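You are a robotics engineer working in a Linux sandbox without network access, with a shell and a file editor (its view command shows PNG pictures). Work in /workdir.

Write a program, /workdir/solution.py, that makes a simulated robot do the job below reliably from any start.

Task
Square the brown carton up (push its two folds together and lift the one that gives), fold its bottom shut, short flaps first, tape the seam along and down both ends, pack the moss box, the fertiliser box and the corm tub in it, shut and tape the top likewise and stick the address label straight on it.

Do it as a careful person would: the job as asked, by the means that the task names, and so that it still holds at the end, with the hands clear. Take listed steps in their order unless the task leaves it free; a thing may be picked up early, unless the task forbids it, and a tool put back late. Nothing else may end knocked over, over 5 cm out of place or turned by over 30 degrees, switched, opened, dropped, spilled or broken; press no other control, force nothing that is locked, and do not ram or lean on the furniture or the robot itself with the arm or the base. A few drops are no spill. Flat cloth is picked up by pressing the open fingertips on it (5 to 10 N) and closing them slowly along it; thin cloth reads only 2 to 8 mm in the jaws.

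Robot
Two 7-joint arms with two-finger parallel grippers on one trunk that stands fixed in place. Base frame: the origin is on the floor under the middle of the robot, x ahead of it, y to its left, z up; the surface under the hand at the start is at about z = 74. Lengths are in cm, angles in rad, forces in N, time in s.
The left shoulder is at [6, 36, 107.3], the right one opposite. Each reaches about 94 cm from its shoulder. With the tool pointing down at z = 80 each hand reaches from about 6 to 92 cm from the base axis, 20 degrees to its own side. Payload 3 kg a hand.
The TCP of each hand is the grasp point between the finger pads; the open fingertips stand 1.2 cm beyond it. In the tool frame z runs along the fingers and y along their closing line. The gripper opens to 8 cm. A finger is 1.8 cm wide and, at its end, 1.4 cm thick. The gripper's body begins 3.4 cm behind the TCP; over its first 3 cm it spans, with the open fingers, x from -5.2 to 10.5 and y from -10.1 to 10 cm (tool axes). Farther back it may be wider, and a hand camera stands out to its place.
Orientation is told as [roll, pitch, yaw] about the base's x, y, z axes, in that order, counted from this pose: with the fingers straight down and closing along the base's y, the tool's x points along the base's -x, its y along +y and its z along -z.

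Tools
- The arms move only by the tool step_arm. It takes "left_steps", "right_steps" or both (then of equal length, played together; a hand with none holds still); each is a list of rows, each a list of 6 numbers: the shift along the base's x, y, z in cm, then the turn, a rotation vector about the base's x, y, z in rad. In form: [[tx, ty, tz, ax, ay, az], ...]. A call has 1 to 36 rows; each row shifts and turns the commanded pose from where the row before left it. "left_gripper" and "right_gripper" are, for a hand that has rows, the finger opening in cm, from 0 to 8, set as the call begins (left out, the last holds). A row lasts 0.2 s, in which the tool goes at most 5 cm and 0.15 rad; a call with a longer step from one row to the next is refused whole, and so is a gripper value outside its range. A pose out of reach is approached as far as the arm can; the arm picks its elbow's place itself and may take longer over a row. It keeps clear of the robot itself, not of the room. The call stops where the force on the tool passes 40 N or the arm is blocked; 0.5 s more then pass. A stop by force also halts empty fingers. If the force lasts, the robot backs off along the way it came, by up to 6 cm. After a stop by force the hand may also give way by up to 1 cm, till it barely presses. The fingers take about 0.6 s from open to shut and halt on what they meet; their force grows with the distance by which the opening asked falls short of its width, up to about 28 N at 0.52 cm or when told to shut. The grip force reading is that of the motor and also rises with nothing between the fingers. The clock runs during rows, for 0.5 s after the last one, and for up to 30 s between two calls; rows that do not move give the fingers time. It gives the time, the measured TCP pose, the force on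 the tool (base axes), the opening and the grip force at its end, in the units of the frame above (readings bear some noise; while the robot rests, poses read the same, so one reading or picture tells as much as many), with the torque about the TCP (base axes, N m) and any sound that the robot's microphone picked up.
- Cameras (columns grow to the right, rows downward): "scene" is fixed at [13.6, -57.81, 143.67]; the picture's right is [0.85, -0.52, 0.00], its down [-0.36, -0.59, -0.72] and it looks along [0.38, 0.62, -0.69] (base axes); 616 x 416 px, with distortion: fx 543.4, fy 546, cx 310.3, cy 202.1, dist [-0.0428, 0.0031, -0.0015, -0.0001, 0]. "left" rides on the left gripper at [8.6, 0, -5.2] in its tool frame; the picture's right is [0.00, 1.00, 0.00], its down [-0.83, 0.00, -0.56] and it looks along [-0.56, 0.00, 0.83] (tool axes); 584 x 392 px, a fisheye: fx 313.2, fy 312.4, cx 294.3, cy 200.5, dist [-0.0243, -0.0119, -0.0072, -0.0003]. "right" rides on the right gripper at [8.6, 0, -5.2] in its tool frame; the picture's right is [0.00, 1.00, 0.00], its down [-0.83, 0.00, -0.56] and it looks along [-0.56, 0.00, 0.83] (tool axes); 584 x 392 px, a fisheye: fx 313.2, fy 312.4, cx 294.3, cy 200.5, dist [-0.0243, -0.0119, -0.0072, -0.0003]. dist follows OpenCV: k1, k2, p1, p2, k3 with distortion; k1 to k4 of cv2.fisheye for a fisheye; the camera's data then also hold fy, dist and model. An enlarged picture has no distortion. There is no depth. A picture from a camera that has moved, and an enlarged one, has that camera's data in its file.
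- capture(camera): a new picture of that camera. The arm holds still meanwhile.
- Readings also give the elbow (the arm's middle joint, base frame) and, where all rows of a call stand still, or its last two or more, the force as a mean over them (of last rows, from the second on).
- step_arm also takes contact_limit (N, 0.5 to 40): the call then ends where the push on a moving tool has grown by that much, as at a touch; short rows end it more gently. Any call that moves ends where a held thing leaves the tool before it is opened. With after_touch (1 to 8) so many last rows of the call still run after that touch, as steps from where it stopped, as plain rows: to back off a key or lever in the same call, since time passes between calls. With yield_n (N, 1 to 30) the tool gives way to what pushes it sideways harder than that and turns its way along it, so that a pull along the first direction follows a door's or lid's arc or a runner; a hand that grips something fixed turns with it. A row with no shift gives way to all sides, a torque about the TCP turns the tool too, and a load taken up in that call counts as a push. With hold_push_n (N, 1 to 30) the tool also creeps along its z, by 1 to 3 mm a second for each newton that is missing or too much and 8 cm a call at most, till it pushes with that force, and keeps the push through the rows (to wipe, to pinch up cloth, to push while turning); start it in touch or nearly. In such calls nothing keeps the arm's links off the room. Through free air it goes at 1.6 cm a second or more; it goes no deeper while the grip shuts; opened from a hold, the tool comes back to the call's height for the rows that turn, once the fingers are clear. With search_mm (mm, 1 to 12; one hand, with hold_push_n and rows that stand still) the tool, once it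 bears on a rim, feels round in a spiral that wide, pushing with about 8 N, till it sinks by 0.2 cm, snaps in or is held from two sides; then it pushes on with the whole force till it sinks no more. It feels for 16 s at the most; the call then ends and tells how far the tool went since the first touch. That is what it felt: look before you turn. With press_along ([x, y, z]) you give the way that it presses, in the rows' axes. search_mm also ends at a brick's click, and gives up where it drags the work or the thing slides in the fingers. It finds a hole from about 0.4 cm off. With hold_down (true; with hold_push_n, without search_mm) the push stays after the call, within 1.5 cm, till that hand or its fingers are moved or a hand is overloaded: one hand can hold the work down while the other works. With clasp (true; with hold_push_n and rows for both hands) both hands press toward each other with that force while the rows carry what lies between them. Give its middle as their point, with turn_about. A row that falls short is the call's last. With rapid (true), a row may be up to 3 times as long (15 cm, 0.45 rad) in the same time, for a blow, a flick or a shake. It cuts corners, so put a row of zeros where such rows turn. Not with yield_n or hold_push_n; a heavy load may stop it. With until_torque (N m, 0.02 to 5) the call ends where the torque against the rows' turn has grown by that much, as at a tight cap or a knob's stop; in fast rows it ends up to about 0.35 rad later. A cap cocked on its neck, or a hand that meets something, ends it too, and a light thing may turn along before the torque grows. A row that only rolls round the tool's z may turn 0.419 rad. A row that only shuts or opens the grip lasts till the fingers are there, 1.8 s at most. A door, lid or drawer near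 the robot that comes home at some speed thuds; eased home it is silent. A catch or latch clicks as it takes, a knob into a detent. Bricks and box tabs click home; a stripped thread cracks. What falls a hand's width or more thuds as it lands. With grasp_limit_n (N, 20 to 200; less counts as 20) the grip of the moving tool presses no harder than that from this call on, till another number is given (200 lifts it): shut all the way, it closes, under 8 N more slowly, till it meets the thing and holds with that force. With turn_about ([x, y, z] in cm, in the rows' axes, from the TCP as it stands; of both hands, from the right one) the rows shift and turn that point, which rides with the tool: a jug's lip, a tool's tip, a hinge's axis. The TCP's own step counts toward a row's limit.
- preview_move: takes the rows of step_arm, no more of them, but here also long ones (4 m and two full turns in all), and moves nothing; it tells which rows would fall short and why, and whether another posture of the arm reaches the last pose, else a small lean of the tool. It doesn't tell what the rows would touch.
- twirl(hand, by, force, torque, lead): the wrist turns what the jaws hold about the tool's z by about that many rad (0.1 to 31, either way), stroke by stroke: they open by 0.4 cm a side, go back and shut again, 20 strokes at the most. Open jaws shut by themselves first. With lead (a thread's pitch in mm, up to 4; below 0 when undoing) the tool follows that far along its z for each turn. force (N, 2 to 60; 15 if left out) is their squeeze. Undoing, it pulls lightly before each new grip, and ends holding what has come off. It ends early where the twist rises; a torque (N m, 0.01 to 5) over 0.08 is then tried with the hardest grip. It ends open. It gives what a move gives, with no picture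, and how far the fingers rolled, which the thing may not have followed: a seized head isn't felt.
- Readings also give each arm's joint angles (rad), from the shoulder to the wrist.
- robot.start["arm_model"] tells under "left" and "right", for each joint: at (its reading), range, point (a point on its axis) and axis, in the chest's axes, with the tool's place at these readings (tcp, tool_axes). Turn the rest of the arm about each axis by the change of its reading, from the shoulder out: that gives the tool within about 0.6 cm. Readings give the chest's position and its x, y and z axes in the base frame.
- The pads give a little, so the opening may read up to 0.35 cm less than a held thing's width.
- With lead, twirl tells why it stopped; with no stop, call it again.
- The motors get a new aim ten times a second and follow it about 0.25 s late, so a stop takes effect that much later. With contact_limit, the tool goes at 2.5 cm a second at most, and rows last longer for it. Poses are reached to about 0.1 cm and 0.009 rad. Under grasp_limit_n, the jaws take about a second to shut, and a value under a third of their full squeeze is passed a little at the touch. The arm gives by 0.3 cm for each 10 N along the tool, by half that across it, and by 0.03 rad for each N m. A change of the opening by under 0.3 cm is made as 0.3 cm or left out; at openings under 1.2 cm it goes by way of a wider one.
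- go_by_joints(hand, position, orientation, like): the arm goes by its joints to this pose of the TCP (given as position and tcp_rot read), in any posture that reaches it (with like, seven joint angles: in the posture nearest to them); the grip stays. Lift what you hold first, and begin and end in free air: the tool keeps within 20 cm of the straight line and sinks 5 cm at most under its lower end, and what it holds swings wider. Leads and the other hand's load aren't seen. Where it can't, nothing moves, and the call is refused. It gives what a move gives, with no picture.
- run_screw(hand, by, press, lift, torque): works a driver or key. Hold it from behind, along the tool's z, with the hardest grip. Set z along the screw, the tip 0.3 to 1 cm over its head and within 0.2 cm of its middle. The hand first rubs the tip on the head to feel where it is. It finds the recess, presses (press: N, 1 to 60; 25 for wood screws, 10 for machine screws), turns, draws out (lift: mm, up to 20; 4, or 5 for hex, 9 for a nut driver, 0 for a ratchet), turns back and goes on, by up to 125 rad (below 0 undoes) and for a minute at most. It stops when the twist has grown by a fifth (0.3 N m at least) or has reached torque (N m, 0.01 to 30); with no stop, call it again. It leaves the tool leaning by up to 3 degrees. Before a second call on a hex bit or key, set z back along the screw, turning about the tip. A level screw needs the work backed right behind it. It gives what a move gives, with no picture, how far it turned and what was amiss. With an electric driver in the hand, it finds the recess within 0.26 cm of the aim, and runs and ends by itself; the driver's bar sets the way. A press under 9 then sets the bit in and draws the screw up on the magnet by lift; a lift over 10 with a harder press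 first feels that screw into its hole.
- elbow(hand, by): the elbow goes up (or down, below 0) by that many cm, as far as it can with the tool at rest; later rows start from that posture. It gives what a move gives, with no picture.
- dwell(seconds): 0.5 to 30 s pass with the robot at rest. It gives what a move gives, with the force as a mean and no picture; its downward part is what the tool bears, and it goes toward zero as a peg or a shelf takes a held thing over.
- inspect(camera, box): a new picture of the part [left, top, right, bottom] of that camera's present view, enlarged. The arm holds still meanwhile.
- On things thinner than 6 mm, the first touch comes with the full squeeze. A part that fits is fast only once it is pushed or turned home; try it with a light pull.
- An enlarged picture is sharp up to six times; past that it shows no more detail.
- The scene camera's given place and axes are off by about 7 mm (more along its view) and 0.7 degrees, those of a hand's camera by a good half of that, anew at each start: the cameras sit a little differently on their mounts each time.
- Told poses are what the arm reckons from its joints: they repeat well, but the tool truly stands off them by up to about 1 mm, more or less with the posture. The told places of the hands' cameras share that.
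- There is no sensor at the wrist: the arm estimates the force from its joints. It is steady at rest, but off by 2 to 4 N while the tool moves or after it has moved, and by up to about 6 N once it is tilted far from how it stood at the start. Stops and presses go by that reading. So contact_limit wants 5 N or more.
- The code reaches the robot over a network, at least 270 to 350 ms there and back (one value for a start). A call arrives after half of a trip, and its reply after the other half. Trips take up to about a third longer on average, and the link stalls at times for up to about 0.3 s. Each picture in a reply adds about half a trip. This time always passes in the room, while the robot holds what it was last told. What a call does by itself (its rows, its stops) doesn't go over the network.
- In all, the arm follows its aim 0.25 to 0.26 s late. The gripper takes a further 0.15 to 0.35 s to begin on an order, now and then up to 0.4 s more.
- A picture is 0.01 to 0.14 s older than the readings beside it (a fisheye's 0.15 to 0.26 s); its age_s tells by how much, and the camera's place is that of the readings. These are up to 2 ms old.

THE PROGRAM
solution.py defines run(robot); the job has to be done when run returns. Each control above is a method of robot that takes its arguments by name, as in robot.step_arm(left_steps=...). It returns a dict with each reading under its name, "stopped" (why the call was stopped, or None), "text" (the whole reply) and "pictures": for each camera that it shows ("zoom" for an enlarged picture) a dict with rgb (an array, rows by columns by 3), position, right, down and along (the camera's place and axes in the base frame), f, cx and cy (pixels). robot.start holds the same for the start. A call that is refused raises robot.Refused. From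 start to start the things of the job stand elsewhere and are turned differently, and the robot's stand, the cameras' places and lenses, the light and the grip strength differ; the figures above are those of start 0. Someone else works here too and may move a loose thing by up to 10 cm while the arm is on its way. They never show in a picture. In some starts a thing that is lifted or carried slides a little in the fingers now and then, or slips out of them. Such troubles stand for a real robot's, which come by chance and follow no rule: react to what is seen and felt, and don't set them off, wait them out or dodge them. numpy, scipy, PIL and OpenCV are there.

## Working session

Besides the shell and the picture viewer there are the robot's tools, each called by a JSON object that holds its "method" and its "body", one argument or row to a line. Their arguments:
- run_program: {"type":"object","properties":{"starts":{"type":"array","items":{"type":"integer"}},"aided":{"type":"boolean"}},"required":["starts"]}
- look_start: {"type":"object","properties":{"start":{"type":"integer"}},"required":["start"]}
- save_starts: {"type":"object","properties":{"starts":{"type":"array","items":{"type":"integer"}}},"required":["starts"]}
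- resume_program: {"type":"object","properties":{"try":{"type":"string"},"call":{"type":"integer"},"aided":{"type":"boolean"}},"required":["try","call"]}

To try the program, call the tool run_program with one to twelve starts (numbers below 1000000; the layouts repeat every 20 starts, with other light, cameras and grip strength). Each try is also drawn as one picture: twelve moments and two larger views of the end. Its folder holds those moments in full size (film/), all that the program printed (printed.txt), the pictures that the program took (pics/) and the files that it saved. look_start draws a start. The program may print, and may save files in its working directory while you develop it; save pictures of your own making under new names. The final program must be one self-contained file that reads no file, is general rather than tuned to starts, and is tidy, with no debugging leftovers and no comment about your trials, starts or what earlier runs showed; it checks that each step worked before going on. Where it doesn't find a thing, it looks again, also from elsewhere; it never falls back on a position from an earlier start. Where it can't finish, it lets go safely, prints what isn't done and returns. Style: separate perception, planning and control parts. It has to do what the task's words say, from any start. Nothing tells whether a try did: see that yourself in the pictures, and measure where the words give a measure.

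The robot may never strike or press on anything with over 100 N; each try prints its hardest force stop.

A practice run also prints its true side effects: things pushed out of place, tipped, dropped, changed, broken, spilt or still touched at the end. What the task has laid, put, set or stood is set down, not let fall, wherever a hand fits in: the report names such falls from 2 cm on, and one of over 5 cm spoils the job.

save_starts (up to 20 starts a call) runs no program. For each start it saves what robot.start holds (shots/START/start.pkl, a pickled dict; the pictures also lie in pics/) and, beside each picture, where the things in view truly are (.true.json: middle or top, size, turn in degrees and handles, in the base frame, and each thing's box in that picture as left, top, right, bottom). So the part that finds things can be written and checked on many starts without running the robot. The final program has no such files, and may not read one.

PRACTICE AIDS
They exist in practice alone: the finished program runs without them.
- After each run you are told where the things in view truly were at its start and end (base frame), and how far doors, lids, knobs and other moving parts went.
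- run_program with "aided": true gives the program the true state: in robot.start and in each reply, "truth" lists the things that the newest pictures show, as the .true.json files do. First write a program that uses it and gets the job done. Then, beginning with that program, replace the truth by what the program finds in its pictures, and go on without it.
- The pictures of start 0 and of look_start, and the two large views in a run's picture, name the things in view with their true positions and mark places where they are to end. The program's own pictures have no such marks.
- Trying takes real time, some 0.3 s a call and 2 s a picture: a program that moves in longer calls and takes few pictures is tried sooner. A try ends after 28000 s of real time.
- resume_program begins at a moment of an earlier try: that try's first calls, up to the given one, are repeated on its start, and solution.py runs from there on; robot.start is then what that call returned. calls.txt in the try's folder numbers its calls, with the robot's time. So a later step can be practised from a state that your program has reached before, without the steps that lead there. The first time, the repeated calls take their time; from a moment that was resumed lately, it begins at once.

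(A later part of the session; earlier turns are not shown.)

{"method": "run_program", "body": {
  "starts": [0,1,2,3,5],
  "aided": true
}}

```text
start 0: the program ran to its end; ended at 379 s after 166 calls; force stops 1, the hardest at 40 N; side effects: carton is still touched; cp gun is still touched; picture: runs/073_start0/film.png
truly, at the start (base frame, cm): brown carton middle [44.9, -3.1, 74.2], turned -95.0 degrees; moss box middle [38.7, 23.1, 76.0], turned 105.0 degrees; brown carton inside top [41.0, -2.7, 80.8], turned -95.0 degrees; fertiliser box middle [36.7, 14.6, 75.5], turned -27.0 degrees; corm tub middle [47.7, 14.8, 76.6], turned 159.0 degrees; address label middle [57.0, 14.5, 81.5], turned -89.0 degrees; brown carton back top flap middle [51.7, -16.6, 75.0], turned to 0.0 degrees (shut 90.0, open 0.0); brown carton back wall middle [43.9, -16.0, 75.0], turned to 178.0 degrees (shut 90.0, open 0.0); brown carton right top flap middle [51.1, -20.1, 74.4], turned to -0.0 degrees (shut 90.0, open 0.0); brown carton right wall middle [43.6, -19.5, 74.4], turned to 2.0 degrees (shut 90.0, open 0.0); brown carton back bottom flap middle [36.0, -15.4, 75.0], turned to 0.0 degrees (shut 90.0, open 0.0); brown carton right bottom flap middle [36.1, -18.9, 74.4], turned to -0.0 degrees (shut 90.0, open 0.0); brown carton front top flap middle [52.8, -3.7, 74.2], turned to 0.0 degrees (shut 90.0, open 0.0); brown carton left top flap middle [52.7, -0.2, 74.8], turned to 0.0 degrees (shut 90.0, open 0.0); brown carton left wall middle [45.2, 0.4, 74.8], turned to 2.0 degrees (shut 90.0, open 0.0); brown carton front bottom flap middle [37.1, -2.4, 74.2], turned to 0.0 degrees (shut 90.0, open 0.0)
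truly, at the end (base frame, cm): brown carton middle [41.9, -13.7, 85.1], turned -87.0 degrees; moss box middle [38.7, 23.1, 76.0], turned 105.0 degrees; brown carton inside top [48.6, -13.3, 89.1], turned -87.0 degrees; fertiliser box middle [36.7, 14.6, 75.5], turned -27.0 degrees; corm tub middle [47.7, 14.8, 76.6], turned 159.0 degrees; address label middle [57.0, 14.5, 81.5], turned -89.0 degrees; green tape gun middle [48.3, -4.8, 105.8], turned 98.0 degrees; brown carton left bottom flap middle [48.1, -6.7, 89.3], turned to 90.0 degrees (shut 90.0, open 0.0); brown carton front bottom flap middle [45.2, -13.5, 89.7], turned to 90.3 degrees (shut 90.0, open 0.0); brown carton left wall middle [48.1, -3.4, 85.1], turned to 87.7 degrees (shut 90.0, open 0.0); brown carton back bottom flap middle [52.0, -13.6, 89.7], turned to 90.4 degrees (shut 90.0, open 0.0); brown carton front top flap middle [42.4, -13.7, 77.3], turned to 7.1 degrees (shut 90.0, open 0.0); brown carton left top flap middle [48.1, -3.4, 77.6], turned to 0.0 degrees (shut 90.0, open 0.0); brown carton right bottom flap middle [49.1, -20.4, 89.3], turned to 90.0 degrees (shut 90.0, open 0.0); brown carton back wall middle [55.3, -13.5, 85.1], turned to 92.3 degrees (shut 90.0, open 0.0); brown carton right wall middle [49.2, -23.7, 85.1], turned to 87.7 degrees (shut 90.0, open 0.0)
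truly, parts that move: brown carton back top flap turns from 90 (shut) to 0 (open) degrees: 0 at the start, -0.3 to 3.1 on the way, 1.3 at the end; brown carton back wall turns from 90 (shut) to 0 (open) degrees: 178 at the start, 45.3 to 178 on the way, 92.3 at the end; brown carton right top flap turns from 90 (shut) to 0 (open) degrees: -0 at the start, -0 to -0 on the way, -0 at the end; brown carton right wall turns from 90 (shut) to 0 (open) degrees: 2 at the start, 2 to 134.7 on the way, 87.7 at the end; brown carton back bottom flap turns from 90 (shut) to 0 (open) degrees: 0 at the start, -0.9 to 90.4 on the way, 90.4 at the end; brown carton right bottom flap turns from 90 (shut) to 0 (open) degrees: -0 at the start, -0 to 134.2 on the way, 90 at the end; brown carton front top flap turns from 90 (shut) to 0 (open) degrees: 0 at the start, 0 to 15 on the way, 7.1 at the end; brown carton left top flap turns from 90 (shut) to 0 (open) degrees: 0 at the start, 0 to 0 on the way, 0 at the end

start 1: the program ran to its end; ended at 195 s after 90 calls; force stops 0; side effects: none; picture: runs/073_start1/film.png
truly, at the start (base frame, cm): brown carton middle [61.1, -18.2, 74.2], turned -107.0 degrees; moss box middle [57.4, -1.3, 76.0], turned -88.0 degrees; brown carton inside top [57.3, -17.0, 80.8], turned -107.0 degrees; fertiliser box middle [59.2, 9.7, 75.5], turned 144.0 degrees; corm tub middle [46.7, -4.6, 76.6], turned -18.0 degrees; address label middle [70.0, 8.5, 81.5], turned -92.0 degrees; brown carton back bottom flap middle [49.7, -28.2, 75.0], turned to 0.0 degrees (shut 90.0, open 0.0); brown carton back wall middle [57.2, -30.6, 75.0], turned to 178.0 degrees (shut 90.0, open 0.0); label feeder middle [74.0, 8.4, 77.7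], turned -92.0 degrees; brown carton front bottom flap middle [53.5, -15.8, 74.2], turned to 0.0 degrees (shut 90.0, open 0.0); brown carton back top flap middle [64.7, -32.9, 75.0], turned to 0.0 degrees (shut 90.0, open 0.0); brown carton left bottom flap middle [55.0, -12.6, 74.8], turned to 0.0 degrees (shut 90.0, open 0.0); brown carton left wall middle [62.1, -14.8, 74.8], turned to 2.0 degrees (shut 90.0, open 0.0); brown carton front top flap middle [68.6, -20.5, 74.2], turned to 0.0 degrees (shut 90.0, open 0.0); green tape gun middle [60.5, -52.8, 76.9], turned -8.0 degrees; brown carton left top flap middle [69.3, -17.0, 74.8], turned to 0.0 degrees (shut 90.0, open 0.0)
truly, at the end (base frame, cm): brown carton middle [48.2, -29.1, 74.2], turned -90.0 degrees; moss box middle [57.4, -1.3, 76.0], turned -88.0 degrees; fertiliser box middle [59.2, 9.7, 75.5], turned 144.0 degrees; corm tub middle [47.0, 9.6, 76.6], turned -18.0 degrees; address label middle [70.0, 8.5, 81.5], turned -92.0 degrees; brown carton left bottom flap middle [40.7, -19.5, 80.9], turned to 0.0 degrees (shut 90.0, open 0.0); brown carton back bottom flap middle [40.4, -30.2, 87.5], turned to 0.0 degrees (shut 90.0, open 0.0); brown carton left wall middle [48.2, -19.5, 80.9], turned to 85.1 degrees (shut 90.0, open 0.0); brown carton back wall middle [48.2, -30.2, 87.5], turned to 94.9 degrees (shut 90.0, open 0.0); brown carton left top flap middle [55.7, -19.4, 80.9], turned to 0.0 degrees (shut 90.0, open 0.0); brown carton front bottom flap middle [40.3, -29.1, 74.2], turned to 0.1 degrees (shut 90.0, open 0.0); brown carton back top flap middle [56.1, -30.1, 87.5], turned to 0.0 degrees (shut 90.0, open 0.0); brown carton right bottom flap middle [40.8, -39.9, 80.8], turned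 to 0.0 degrees (shut 90.0, open 0.0); brown carton right wall middle [48.3, -39.8, 80.8], turned to 85.1 degrees (shut 90.0, open 0.0); brown carton front top flap middle [56.1, -29.1, 74.2], turned to 0.2 degrees (shut 90.0, open 0.0); brown carton right top flap middle [55.8, -39.8, 80.8], turned to -0.0 degrees (shut 90.0, open 0.0)
truly, parts that move: brown carton back bottom flap turns from 90 (shut) to 0 (open) degrees: 0 at the start, 0 to 0 on the way, 0 at the end; brown carton back wall turns from 90 (shut) to 0 (open) degrees: 178 at the start, 45.1 to 178 on the way, 94.9 at the end; brown carton front bottom flap turns from 90 (shut) to 0 (open) degrees: 0 at the start, 0 to 0.1 on the way, 0.1 at the end; brown carton back top flap turns from 90 (shut) to 0 (open) degrees: 0 at the start, 0 to 0 on the way, 0 at the end; brown carton left bottom flap turns from 90 (shut) to 0 (open) degrees: 0 at the start, 0 to 0 on the way, 0 at the end; brown carton left wall turns from 90 (shut) to 0 (open) degrees: 2 at the start, 2 to 134.9 on the way, 85.1 at the end; brown carton front top flap turns from 90 (shut) to 0 (open) degrees: 0 at the start, 0 to 0.2 on the way, 0.2 at the end; brown carton left top flap turns from 90 (shut) to 0 (open) degrees: 0 at the start, 0 to 0 on the way, 0 at the end

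start 2: the program ran to its end; ended at 508 s after 215 calls; force stops 0; side effects: none; picture: runs/073_start2/film.png
truly, at the start (base frame, cm): brown carton middle [36.2, -9.3, 74.2], turned -55.0 degrees; moss box middle [33.6, 20.3, 76.0], turned 119.0 degrees; brown carton inside top [32.9, -11.6, 80.8], turned -55.0 degrees; fertiliser box middle [39.5, 9.3, 75.5], turned -134.0 degrees; corm tub middle [29.9, 9.4, 76.6], turned -113.0 degrees; address label middle [49.5, 16.5, 81.5], turned -100.0 degrees; brown carton back top flap middle [50.0, -15.5, 75.0], turned to 0.0 degrees (shut 90.0, open 0.0); brown carton back wall middle [43.6, -20.0, 75.0], turned to 178.0 degrees (shut 90.0, open 0.0); brown carton right top flap middle [51.7, -18.6, 74.4], turned to -0.0 degrees (shut 90.0, open 0.0); brown carton back bottom flap middle [37.1, -24.5, 75.0], turned to 0.0 degrees (shut 90.0, open 0.0); label feeder middle [53.5, 15.8, 77.7], turned -100.0 degrees; brown carton front top flap middle [42.6, -4.8, 74.2], turned to 0.0 degrees (shut 90.0, open 0.0); brown carton left top flap middle [40.3, -2.2, 74.8], turned to 0.0 degrees (shut 90.0, open 0.0); green tape gun middle [44.8, -42.8, 76.9], turned -15.0 degrees; brown carton left wall middle [34.2, -6.5, 74.8], turned to 2.0 degrees (shut 90.0, open 0.0); brown carton front bottom flap middle [29.7, -13.8, 74.2], turned to 0.0 degrees (shut 90.0, open 0.0)
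truly, at the end (base frame, cm): brown carton middle [40.8, -14.5, 85.1], turned -89.0 degrees; moss box middle [33.6, 20.3, 76.0], turned 119.0 degrees; brown carton inside top [47.4, -14.3, 89.1], turned -89.0 degrees; fertiliser box middle [59.0, 1.9, 75.5], turned 149.0 degrees; corm tub middle [29.9, 9.4, 76.6], turned -113.0 degrees; address label middle [49.5, 16.5, 81.5], turned -100.0 degrees; square post middle [51.7, -59.5, 83.2], turned -90.0 degrees; brown carton left bottom flap middle [47.2, -7.6, 89.3], turned to 90.0 degrees (shut 90.0, open 0.0); brown carton left wall middle [47.2, -4.3, 85.1], turned to 88.4 degrees (shut 90.0, open 0.0); brown carton right bottom flap middle [47.7, -21.3, 89.3], turned to 90.0 degrees (shut 90.0, open 0.0); green tape gun middle [44.9, -43.0, 76.9], turned -16.0 degrees; brown carton right wall middle [47.7, -24.7, 85.1], turned to 88.4 degrees (shut 90.0, open 0.0); seedling pot middle [34.5, -59.5, 78.0], turned 170.0 degrees; seedling pot middle [43.0, -59.5, 78.0], turned -170.0 degrees; label feeder middle [53.5, 15.8, 77.7], turned -100.0 degrees; square post middle [58.3, -59.5, 83.2], turned -90.0 degrees
truly, parts that move: brown carton back top flap turns from 90 (shut) to 0 (open) degrees: 0 at the start, 0 to 3.3 on the way, 1.4 at the end; brown carton back wall turns from 90 (shut) to 0 (open) degrees: 178 at the start, 45.2 to 178 on the way, 91.6 at the end; brown carton right top flap turns from 90 (shut) to 0 (open) degrees: -0 at the start, -0 to -0 on the way, -0 at the end; brown carton back bottom flap turns from 90 (shut) to 0 (open) degrees: 0 at the start, -0.4 to 90.4 on the way, 90.3 at the end; brown carton front top flap turns from 90 (shut) to 0 (open) degrees: 0 at the start, 0 to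 14.6 on the way, 6.2 at the end; brown carton left top flap turns from 90 (shut) to 0 (open) degrees: 0 at the start, 0 to 0 on the way, 0 at the end; brown carton left wall turns from 90 (shut) to 0 (open) degrees: 2 at the start, 2 to 134.8 on the way, 88.4 at the end; brown carton front bottom flap turns from 90 (shut) to 0 (open) degrees: 0 at the start, -0.3 to 90.4 on the way, 90.3 at the end

start 3: the program ran to its end; ended at 509 s after 215 calls; force stops 0; side effects: none; picture: runs/073_start3/film.png
truly, at the start (base frame, cm): brown carton middle [64.2, -15.1, 74.2], turned -110.0 degrees; moss box middle [44.6, 11.0, 76.0], turned 62.0 degrees; brown carton inside top [60.5, -13.7, 80.8], turned -110.0 degrees; fertiliser box middle [57.2, 11.2, 75.5], turned -34.0 degrees; corm tub middle [51.7, 1.5, 76.6], turned 150.0 degrees; address label middle [67.3, 5.3, 81.5], turned -93.0 degrees; brown carton back bottom flap middle [52.3, -24.6, 75.0], turned to 0.0 degrees (shut 90.0, open 0.0); brown carton right bottom flap middle [51.5, -28.0, 74.4], turned to -0.0 degrees (shut 90.0, open 0.0); brown carton back wall middle [59.7, -27.3, 75.0], turned to 178.0 degrees (shut 90.0, open 0.0); brown carton right wall middle [58.5, -30.6, 74.4], turned to 2.0 degrees (shut 90.0, open 0.0); brown carton front bottom flap middle [56.8, -12.4, 74.2], turned to 0.0 degrees (shut 90.0, open 0.0); brown carton left bottom flap middle [58.4, -9.2, 74.8], turned to 0.0 degrees (shut 90.0, open 0.0); brown carton back top flap middle [67.1, -30.0, 75.0], turned to 0.0 degrees (shut 90.0, open 0.0); brown carton left wall middle [65.4, -11.8, 74.8], turned to 2.0 degrees (shut 90.0, open 0.0); label feeder middle [71.3, 5.1, 77.7], turned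 -93.0 degrees; green tape gun middle [60.5, -46.5, 76.9], turned 7.0 degrees
truly, at the end (base frame, cm): brown carton middle [43.5, -17.6, 85.1], turned -90.0 degrees; moss box middle [44.6, 11.0, 76.0], turned 62.0 degrees; brown carton inside top [50.2, -17.6, 89.1], turned -90.0 degrees; fertiliser box middle [57.2, 11.2, 75.5], turned -34.0 degrees; corm tub middle [53.2, 5.3, 76.6], turned 150.0 degrees; address label middle [67.3, 5.3, 81.5], turned -93.0 degrees; brown carton left bottom flap middle [50.1, -10.8, 89.3], turned to 90.0 degrees (shut 90.0, open 0.0); brown carton right bottom flap middle [50.3, -24.6, 89.3], turned to 90.0 degrees (shut 90.0, open 0.0); brown carton left wall middle [50.1, -7.5, 85.1], turned to 88.6 degrees (shut 90.0, open 0.0); brown carton right wall middle [50.3, -27.9, 85.1], turned to 88.6 degrees (shut 90.0, open 0.0); brown carton front bottom flap middle [46.8, -17.6, 89.7], turned to 90.3 degrees (shut 90.0, open 0.0); seedling pot middle [49.5, -69.5, 78.0], turned 170.0 degrees; brown carton back bottom flap middle [53.5, -17.8, 89.7], turned to 90.3 degrees (shut 90.0, open 0.0); brown carton left top flap middle [50.1, -7.5, 77.6], turned to 0.0 degrees (shut 90.0, open 0.0); brown carton right top flap middle [50.3, -27.9, 77.6], turned to -0.0 degrees (shut 90.0, open 0.0); green tape gun middle [60.7, -46.3, 76.9], turned 7.0 degrees
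truly, parts that move: brown carton back bottom flap turns from 90 (shut) to 0 (open) degrees: 0 at the start, -1.2 to 90.4 on the way, 90.3 at the end; brown carton right bottom flap turns from 90 (shut) to 0 (open) degrees: -0 at the start, -0 to 133.9 on the way, 90 at the end; brown carton back wall turns from 90 (shut) to 0 (open) degrees: 178 at the start, 45.3 to 178 on the way, 91.4 at the end; brown carton right wall turns from 90 (shut) to 0 (open) degrees: 2 at the start, 2 to 134.8 on the way, 88.6 at the end; brown carton front bottom flap turns from 90 (shut) to 0 (open) degrees: 0 at the start, -0.6 to 90.4 on the way, 90.3 at the end; brown carton left bottom flap turns from 90 (shut) to 0 (open) degrees: 0 at the start, -4.5 to 134.3 on the way, 90 at the end; brown carton back top flap turns from 90 (shut) to 0 (open) degrees: 0 at the start, 0 to 2.9 on the way, 1.1 at the end; brown carton left wall turns from 90 (shut) to 0 (open) degrees: 2 at the start, 2 to 134.7 on the way, 88.6 at the end

start 5: the program ran to its end; ended at 378 s after 168 calls; force stops 0; side effects: carton back bottom is still touched; carton front bottom is still touched; picture: runs/073_start5/film.png
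truly, at the start (base frame, cm): brown carton middle [43.9, -5.7, 74.2], turned -106.0 degrees; moss box middle [47.5, 16.4, 76.0], turned -98.0 degrees; brown carton inside top [40.1, -4.6, 80.8], turned -106.0 degrees; fertiliser box middle [36.7, 20.2, 75.5], turned -136.0 degrees; corm tub middle [35.1, 11.2, 76.6], turned -95.0 degrees; address label middle [57.0, 16.6, 81.5], turned -90.0 degrees; label feeder middle [61.0, 16.6, 77.7], turned -90.0 degrees; brown carton back top flap middle [47.8, -20.4, 75.0], turned to 0.0 degrees (shut 90.0, open 0.0); brown carton front top flap middle [51.5, -8.0, 74.2], turned to 0.0 degrees (shut 90.0, open 0.0); brown carton left top flap middle [52.1, -4.5, 74.8], turned to 0.0 degrees (shut 90.0, open 0.0); brown carton back wall middle [40.2, -18.2, 75.0], turned to 178.0 degrees (shut 90.0, open 0.0); brown carton left wall middle [44.9, -2.4, 74.8], turned to 2.0 degrees (shut 90.0, open 0.0); carton leaflet middle [80.1, -15.8, 87.3], turned -94.0 degrees; green tape gun middle [49.9, -36.2, 76.9], turned 3.0 degrees; brown carton back bottom flap middle [32.7, -16.0, 75.0], turned to 0.0 degrees (shut 90.0, open 0.0); brown carton left bottom flap middle [37.7, -0.3, 74.8], turned to 0.0 degrees (shut 90.0, open 0.0)
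truly, at the end (base frame, cm): brown carton middle [41.0, -8.6, 85.1], turned -94.0 degrees; moss box middle [47.5, 16.4, 76.0], turned -98.0 degrees; brown carton inside top [47.7, -9.0, 89.1], turned -94.0 degrees; fertiliser box middle [36.7, 20.2, 75.5], turned -136.0 degrees; corm tub middle [62.9, 1.7, 76.6], turned -87.0 degrees; address label middle [57.0, 16.6, 81.5], turned -90.0 degrees; brown carton right bottom flap middle [47.3, -15.9, 89.3], turned to 89.6 degrees (shut 90.0, open 0.0); brown carton back bottom flap middle [51.0, -9.4, 89.8], turned to 88.6 degrees (shut 90.0, open 0.0); green tape gun middle [49.9, -36.2, 76.9], turned 3.0 degrees; brown carton front bottom flap middle [44.3, -8.8, 89.7], turned to 89.8 degrees (shut 90.0, open 0.0); brown carton right wall middle [47.1, -19.3, 85.1], turned to 89.2 degrees (shut 90.0, open 0.0); brown carton back wall middle [54.4, -9.6, 85.1], turned to 90.8 degrees (shut 90.0, open 0.0); brown carton left bottom flap middle [48.1, -2.2, 89.3], turned to 89.6 degrees (shut 90.0, open 0.0); brown carton right top flap middle [47.1, -19.3, 77.6], turned to 0.0 degrees (shut 90.0, open 0.0); brown carton back top flap middle [54.3, -9.6, 77.3], turned to 1.5 degrees (shut 90.0, open 0.0); brown carton left wall middle [48.4, 1.1, 85.1], turned to 89.2 degrees (shut 90.0, open 0.0)
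truly, parts that move: brown carton back top flap turns from 90 (shut) to 0 (open) degrees: 0 at the start, 0 to 3.1 on the way, 1.5 at the end; brown carton front top flap turns from 90 (shut) to 0 (open) degrees: 0 at the start, 0 to 16 on the way, 9.6 at the end; brown carton left top flap turns from 90 (shut) to 0 (open) degrees: 0 at the start, 0 to 0 on the way, 0 at the end; brown carton back wall turns from 90 (shut) to 0 (open) degrees: 178 at the start, 45.2 to 178 on the way, 90.8 at the end; brown carton left wall turns from 90 (shut) to 0 (open) degrees: 2 at the start, 2 to 134.8 on the way, 89.2 at the end; brown carton back bottom flap turns from 90 (shut) to 0 (open) degrees: 0 at the start, -1.6 to 90.4 on the way, 88.6 at the end; brown carton left bottom flap turns from 90 (shut) to 0 (open) degrees: 0 at the start, -4.4 to 133.8 on the way, 89.6 at the end; brown carton front bottom flap turns from 90 (shut) to 0 (open) degrees: 0 at the start, 0 to 90.4 on the way, 89.8 at the end
```

```bash
cd /workdir; ls; wc -l src/*; for s in 0 1 2 3 5; do echo "=== $s"; ./lg 073_start$s | grep -E "TROUBLE|CRASH|TAPE|FIT|MOVED|PRINT" | cut -c1-220 | tail -8; done
```

```text
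build
dev
last
lg
mk
mkr
pics
pv
runs
shots
solution.py
src
start0
   147 src/10_geometry.py
   181 src/20_cameras.py
   452 src/22_things.py
   241 src/30_arms.py
   230 src/32_strokes.py
   282 src/34_layout.py
   161 src/40_hands.py
   519 src/44_job.py
  2213 total
=== 0
  FIT Carton  (43.9 -17.8 -86.1 4.0 2.2 1.5 -0.8 -0.8) v4 ERR -0.06 0.02 -0.1 | z80.8 w85 T0,0,0,0 B0,0,0,0
  FIT Carton  (50.5 -13.5 -91.0 4.0 -0.4 -0.4 -0.4 2.2) v4 ERR -0.01 0.12 -0.4 | z85.1 w86 T0,0,0,0 B-1,0,0,0
  FIT Carton  (50.4 -13.5 -89.1 2.2 80.0 80.0 -0.4 1.5) v4 ERR -0.12 0.08 -0.3 | z85.1 w88 T0,0,0,0 B80,80,0,0
  FIT Carton  (48.3 -13.4 -88.5 3.2 90.0 90.0 90.0 90.0) v2 ERR -0.05 -0.24 0.4 | z85.1 w88 T?,0,10,1 B90,90,90,90
  FIT Gun  (54.8 -42.1 -3.4) v1 
  FIT Gun  (55.1 -42.2 -3.4) v1 ERR 0.30 0.08 -0.4 | z76.9 tilt0
TROUBLE 5 a move was stopped: stopped (left hand): the force on the tool passed its limit at 40 N (the readings are from after the stop); the commanded pose is now the measure
=== 1
  FIT Article corm (46.8 -4.7 0.0) v3 ERR 0.13 -0.12 18.0 | z76.6 tilt0
  FIT FlatCarton  (59.3 -24.4 -107.2) v3 
  FIT Article corm (46.8 -4.7 0.0) v1 ERR 0.06 -0.12 18.0 | z76.6 tilt0
  MOVED corm tub (46.7 -4.6 76.6) -> (47.0 9.6 76.6)
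  FIT FlatCarton  (59.2 -24.6 -107.2) v2 
  FIT FlatCarton  (48.3 -25.4 -89.5) v2 
  FIT Carton  (48.3 -29.8 -89.8 3.8 1.5 3.0 1.1 -1.5) v4 ERR 0.17 0.10 -0.4 | z80.8 w85 T0,0,0,0 B0,0,0,0
TROUBLE 3 the left hand fell short of its aim
=== 2
  FIT Carton  (49.2 -14.4 -89.3 0.8 80.0 80.0 -1.1 2.6) v4 ERR 0.29 0.13 0.1 | z85.1 w88 T0,0,0,0 B80,80,0,0
  FIT Carton  (47.4 -15.0 -89.1 0.8 90.0 90.0 90.0 90.0) v2 ERR 0.56 -0.00 -0.3 | z85.1 w88 T?,0,9,1 B90,90,90,90
  FIT Gun  (44.8 -42.9 -15.4) v1 
  FIT Gun  (44.9 -42.9 -15.4) v1 ERR 0.17 -0.10 -0.4 | z76.9 tilt0
  FIT Carton  (47.5 -14.7 -88.5 0.2 90.0 90.0 90.0 90.0) v4 ERR 0.20 0.01 0.4 | z85.1 w88 T0,0,6,1 B90,90,90,90
  TAPE down 4.0 0.5 off 9.0 0.0 ['the right end', 'the seam']
TROUBLE 5 there is no tape on the right end and the seam
=== 3
  FIT Carton  (52.1 -17.7 -90.1 2.0 80.0 80.0 -1.9 2.2) v4 ERR -0.08 0.24 -0.1 | z85.1 w88 T0,0,0,0 B80,80,-1,0
  FIT Carton  (50.0 -17.8 -90.1 -0.5 90.0 90.0 90.0 90.0) v2 ERR 0.14 -0.13 -0.1 | z85.1 w89 T?,0,11,1 B90,90,90,90
  FIT Gun  (60.6 -46.4 7.1) v1 
  FIT Gun  (60.7 -46.3 7.1) v1 ERR 0.19 0.15 0.1 | z76.9 tilt0
  FIT Carton  (50.3 -17.6 -90.1 1.1 90.0 90.0 90.0 90.0) v4 ERR -0.11 0.11 -0.6 | z85.1 w89 T0,0,6,1 B90,90,90,90
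  TAPE down 4.2 4.5 off 9.0 -0.1 ['the seam']
TROUBLE 5 there is no tape on the seam
=== 5
  FIT Carton  (39.3 -13.8 -86.8 5.0 0.4 4.1 -3.0 -2.2) v4 ERR 0.10 0.12 -0.2 | z80.8 w85 T0,0,0,0 B0,0,0,0
  FIT Carton  (48.9 -9.1 -96.9 4.2 1.5 0.0 4.1 1.1) v4 ERR -0.08 0.18 -0.0 | z85.1 w86 T0,0,0,0 B0,0,0,0
  FIT Carton  (49.4 -9.3 -93.8 3.2 80.0 80.0 3.4 -0.4) v4 ERR 0.02 0.18 0.2 | z85.1 w87 T0,0,0,0 B80,86,0,-1
  FIT Carton  (47.6 -9.0 -93.8 1.8 90.0 90.0 90.0 90.0) v2 ERR -0.11 -0.10 -0.4 | z85.1 w89 T?,0,10,1 B90,90,90,90
  FIT Gun  (50.0 -36.1 3.4) v1 
  FIT Gun  (50.2 -36.1 3.4) v1 ERR 0.26 0.11 0.4 | z76.9 tilt0
TROUBLE 5 the fingers landed on the tape gun
```

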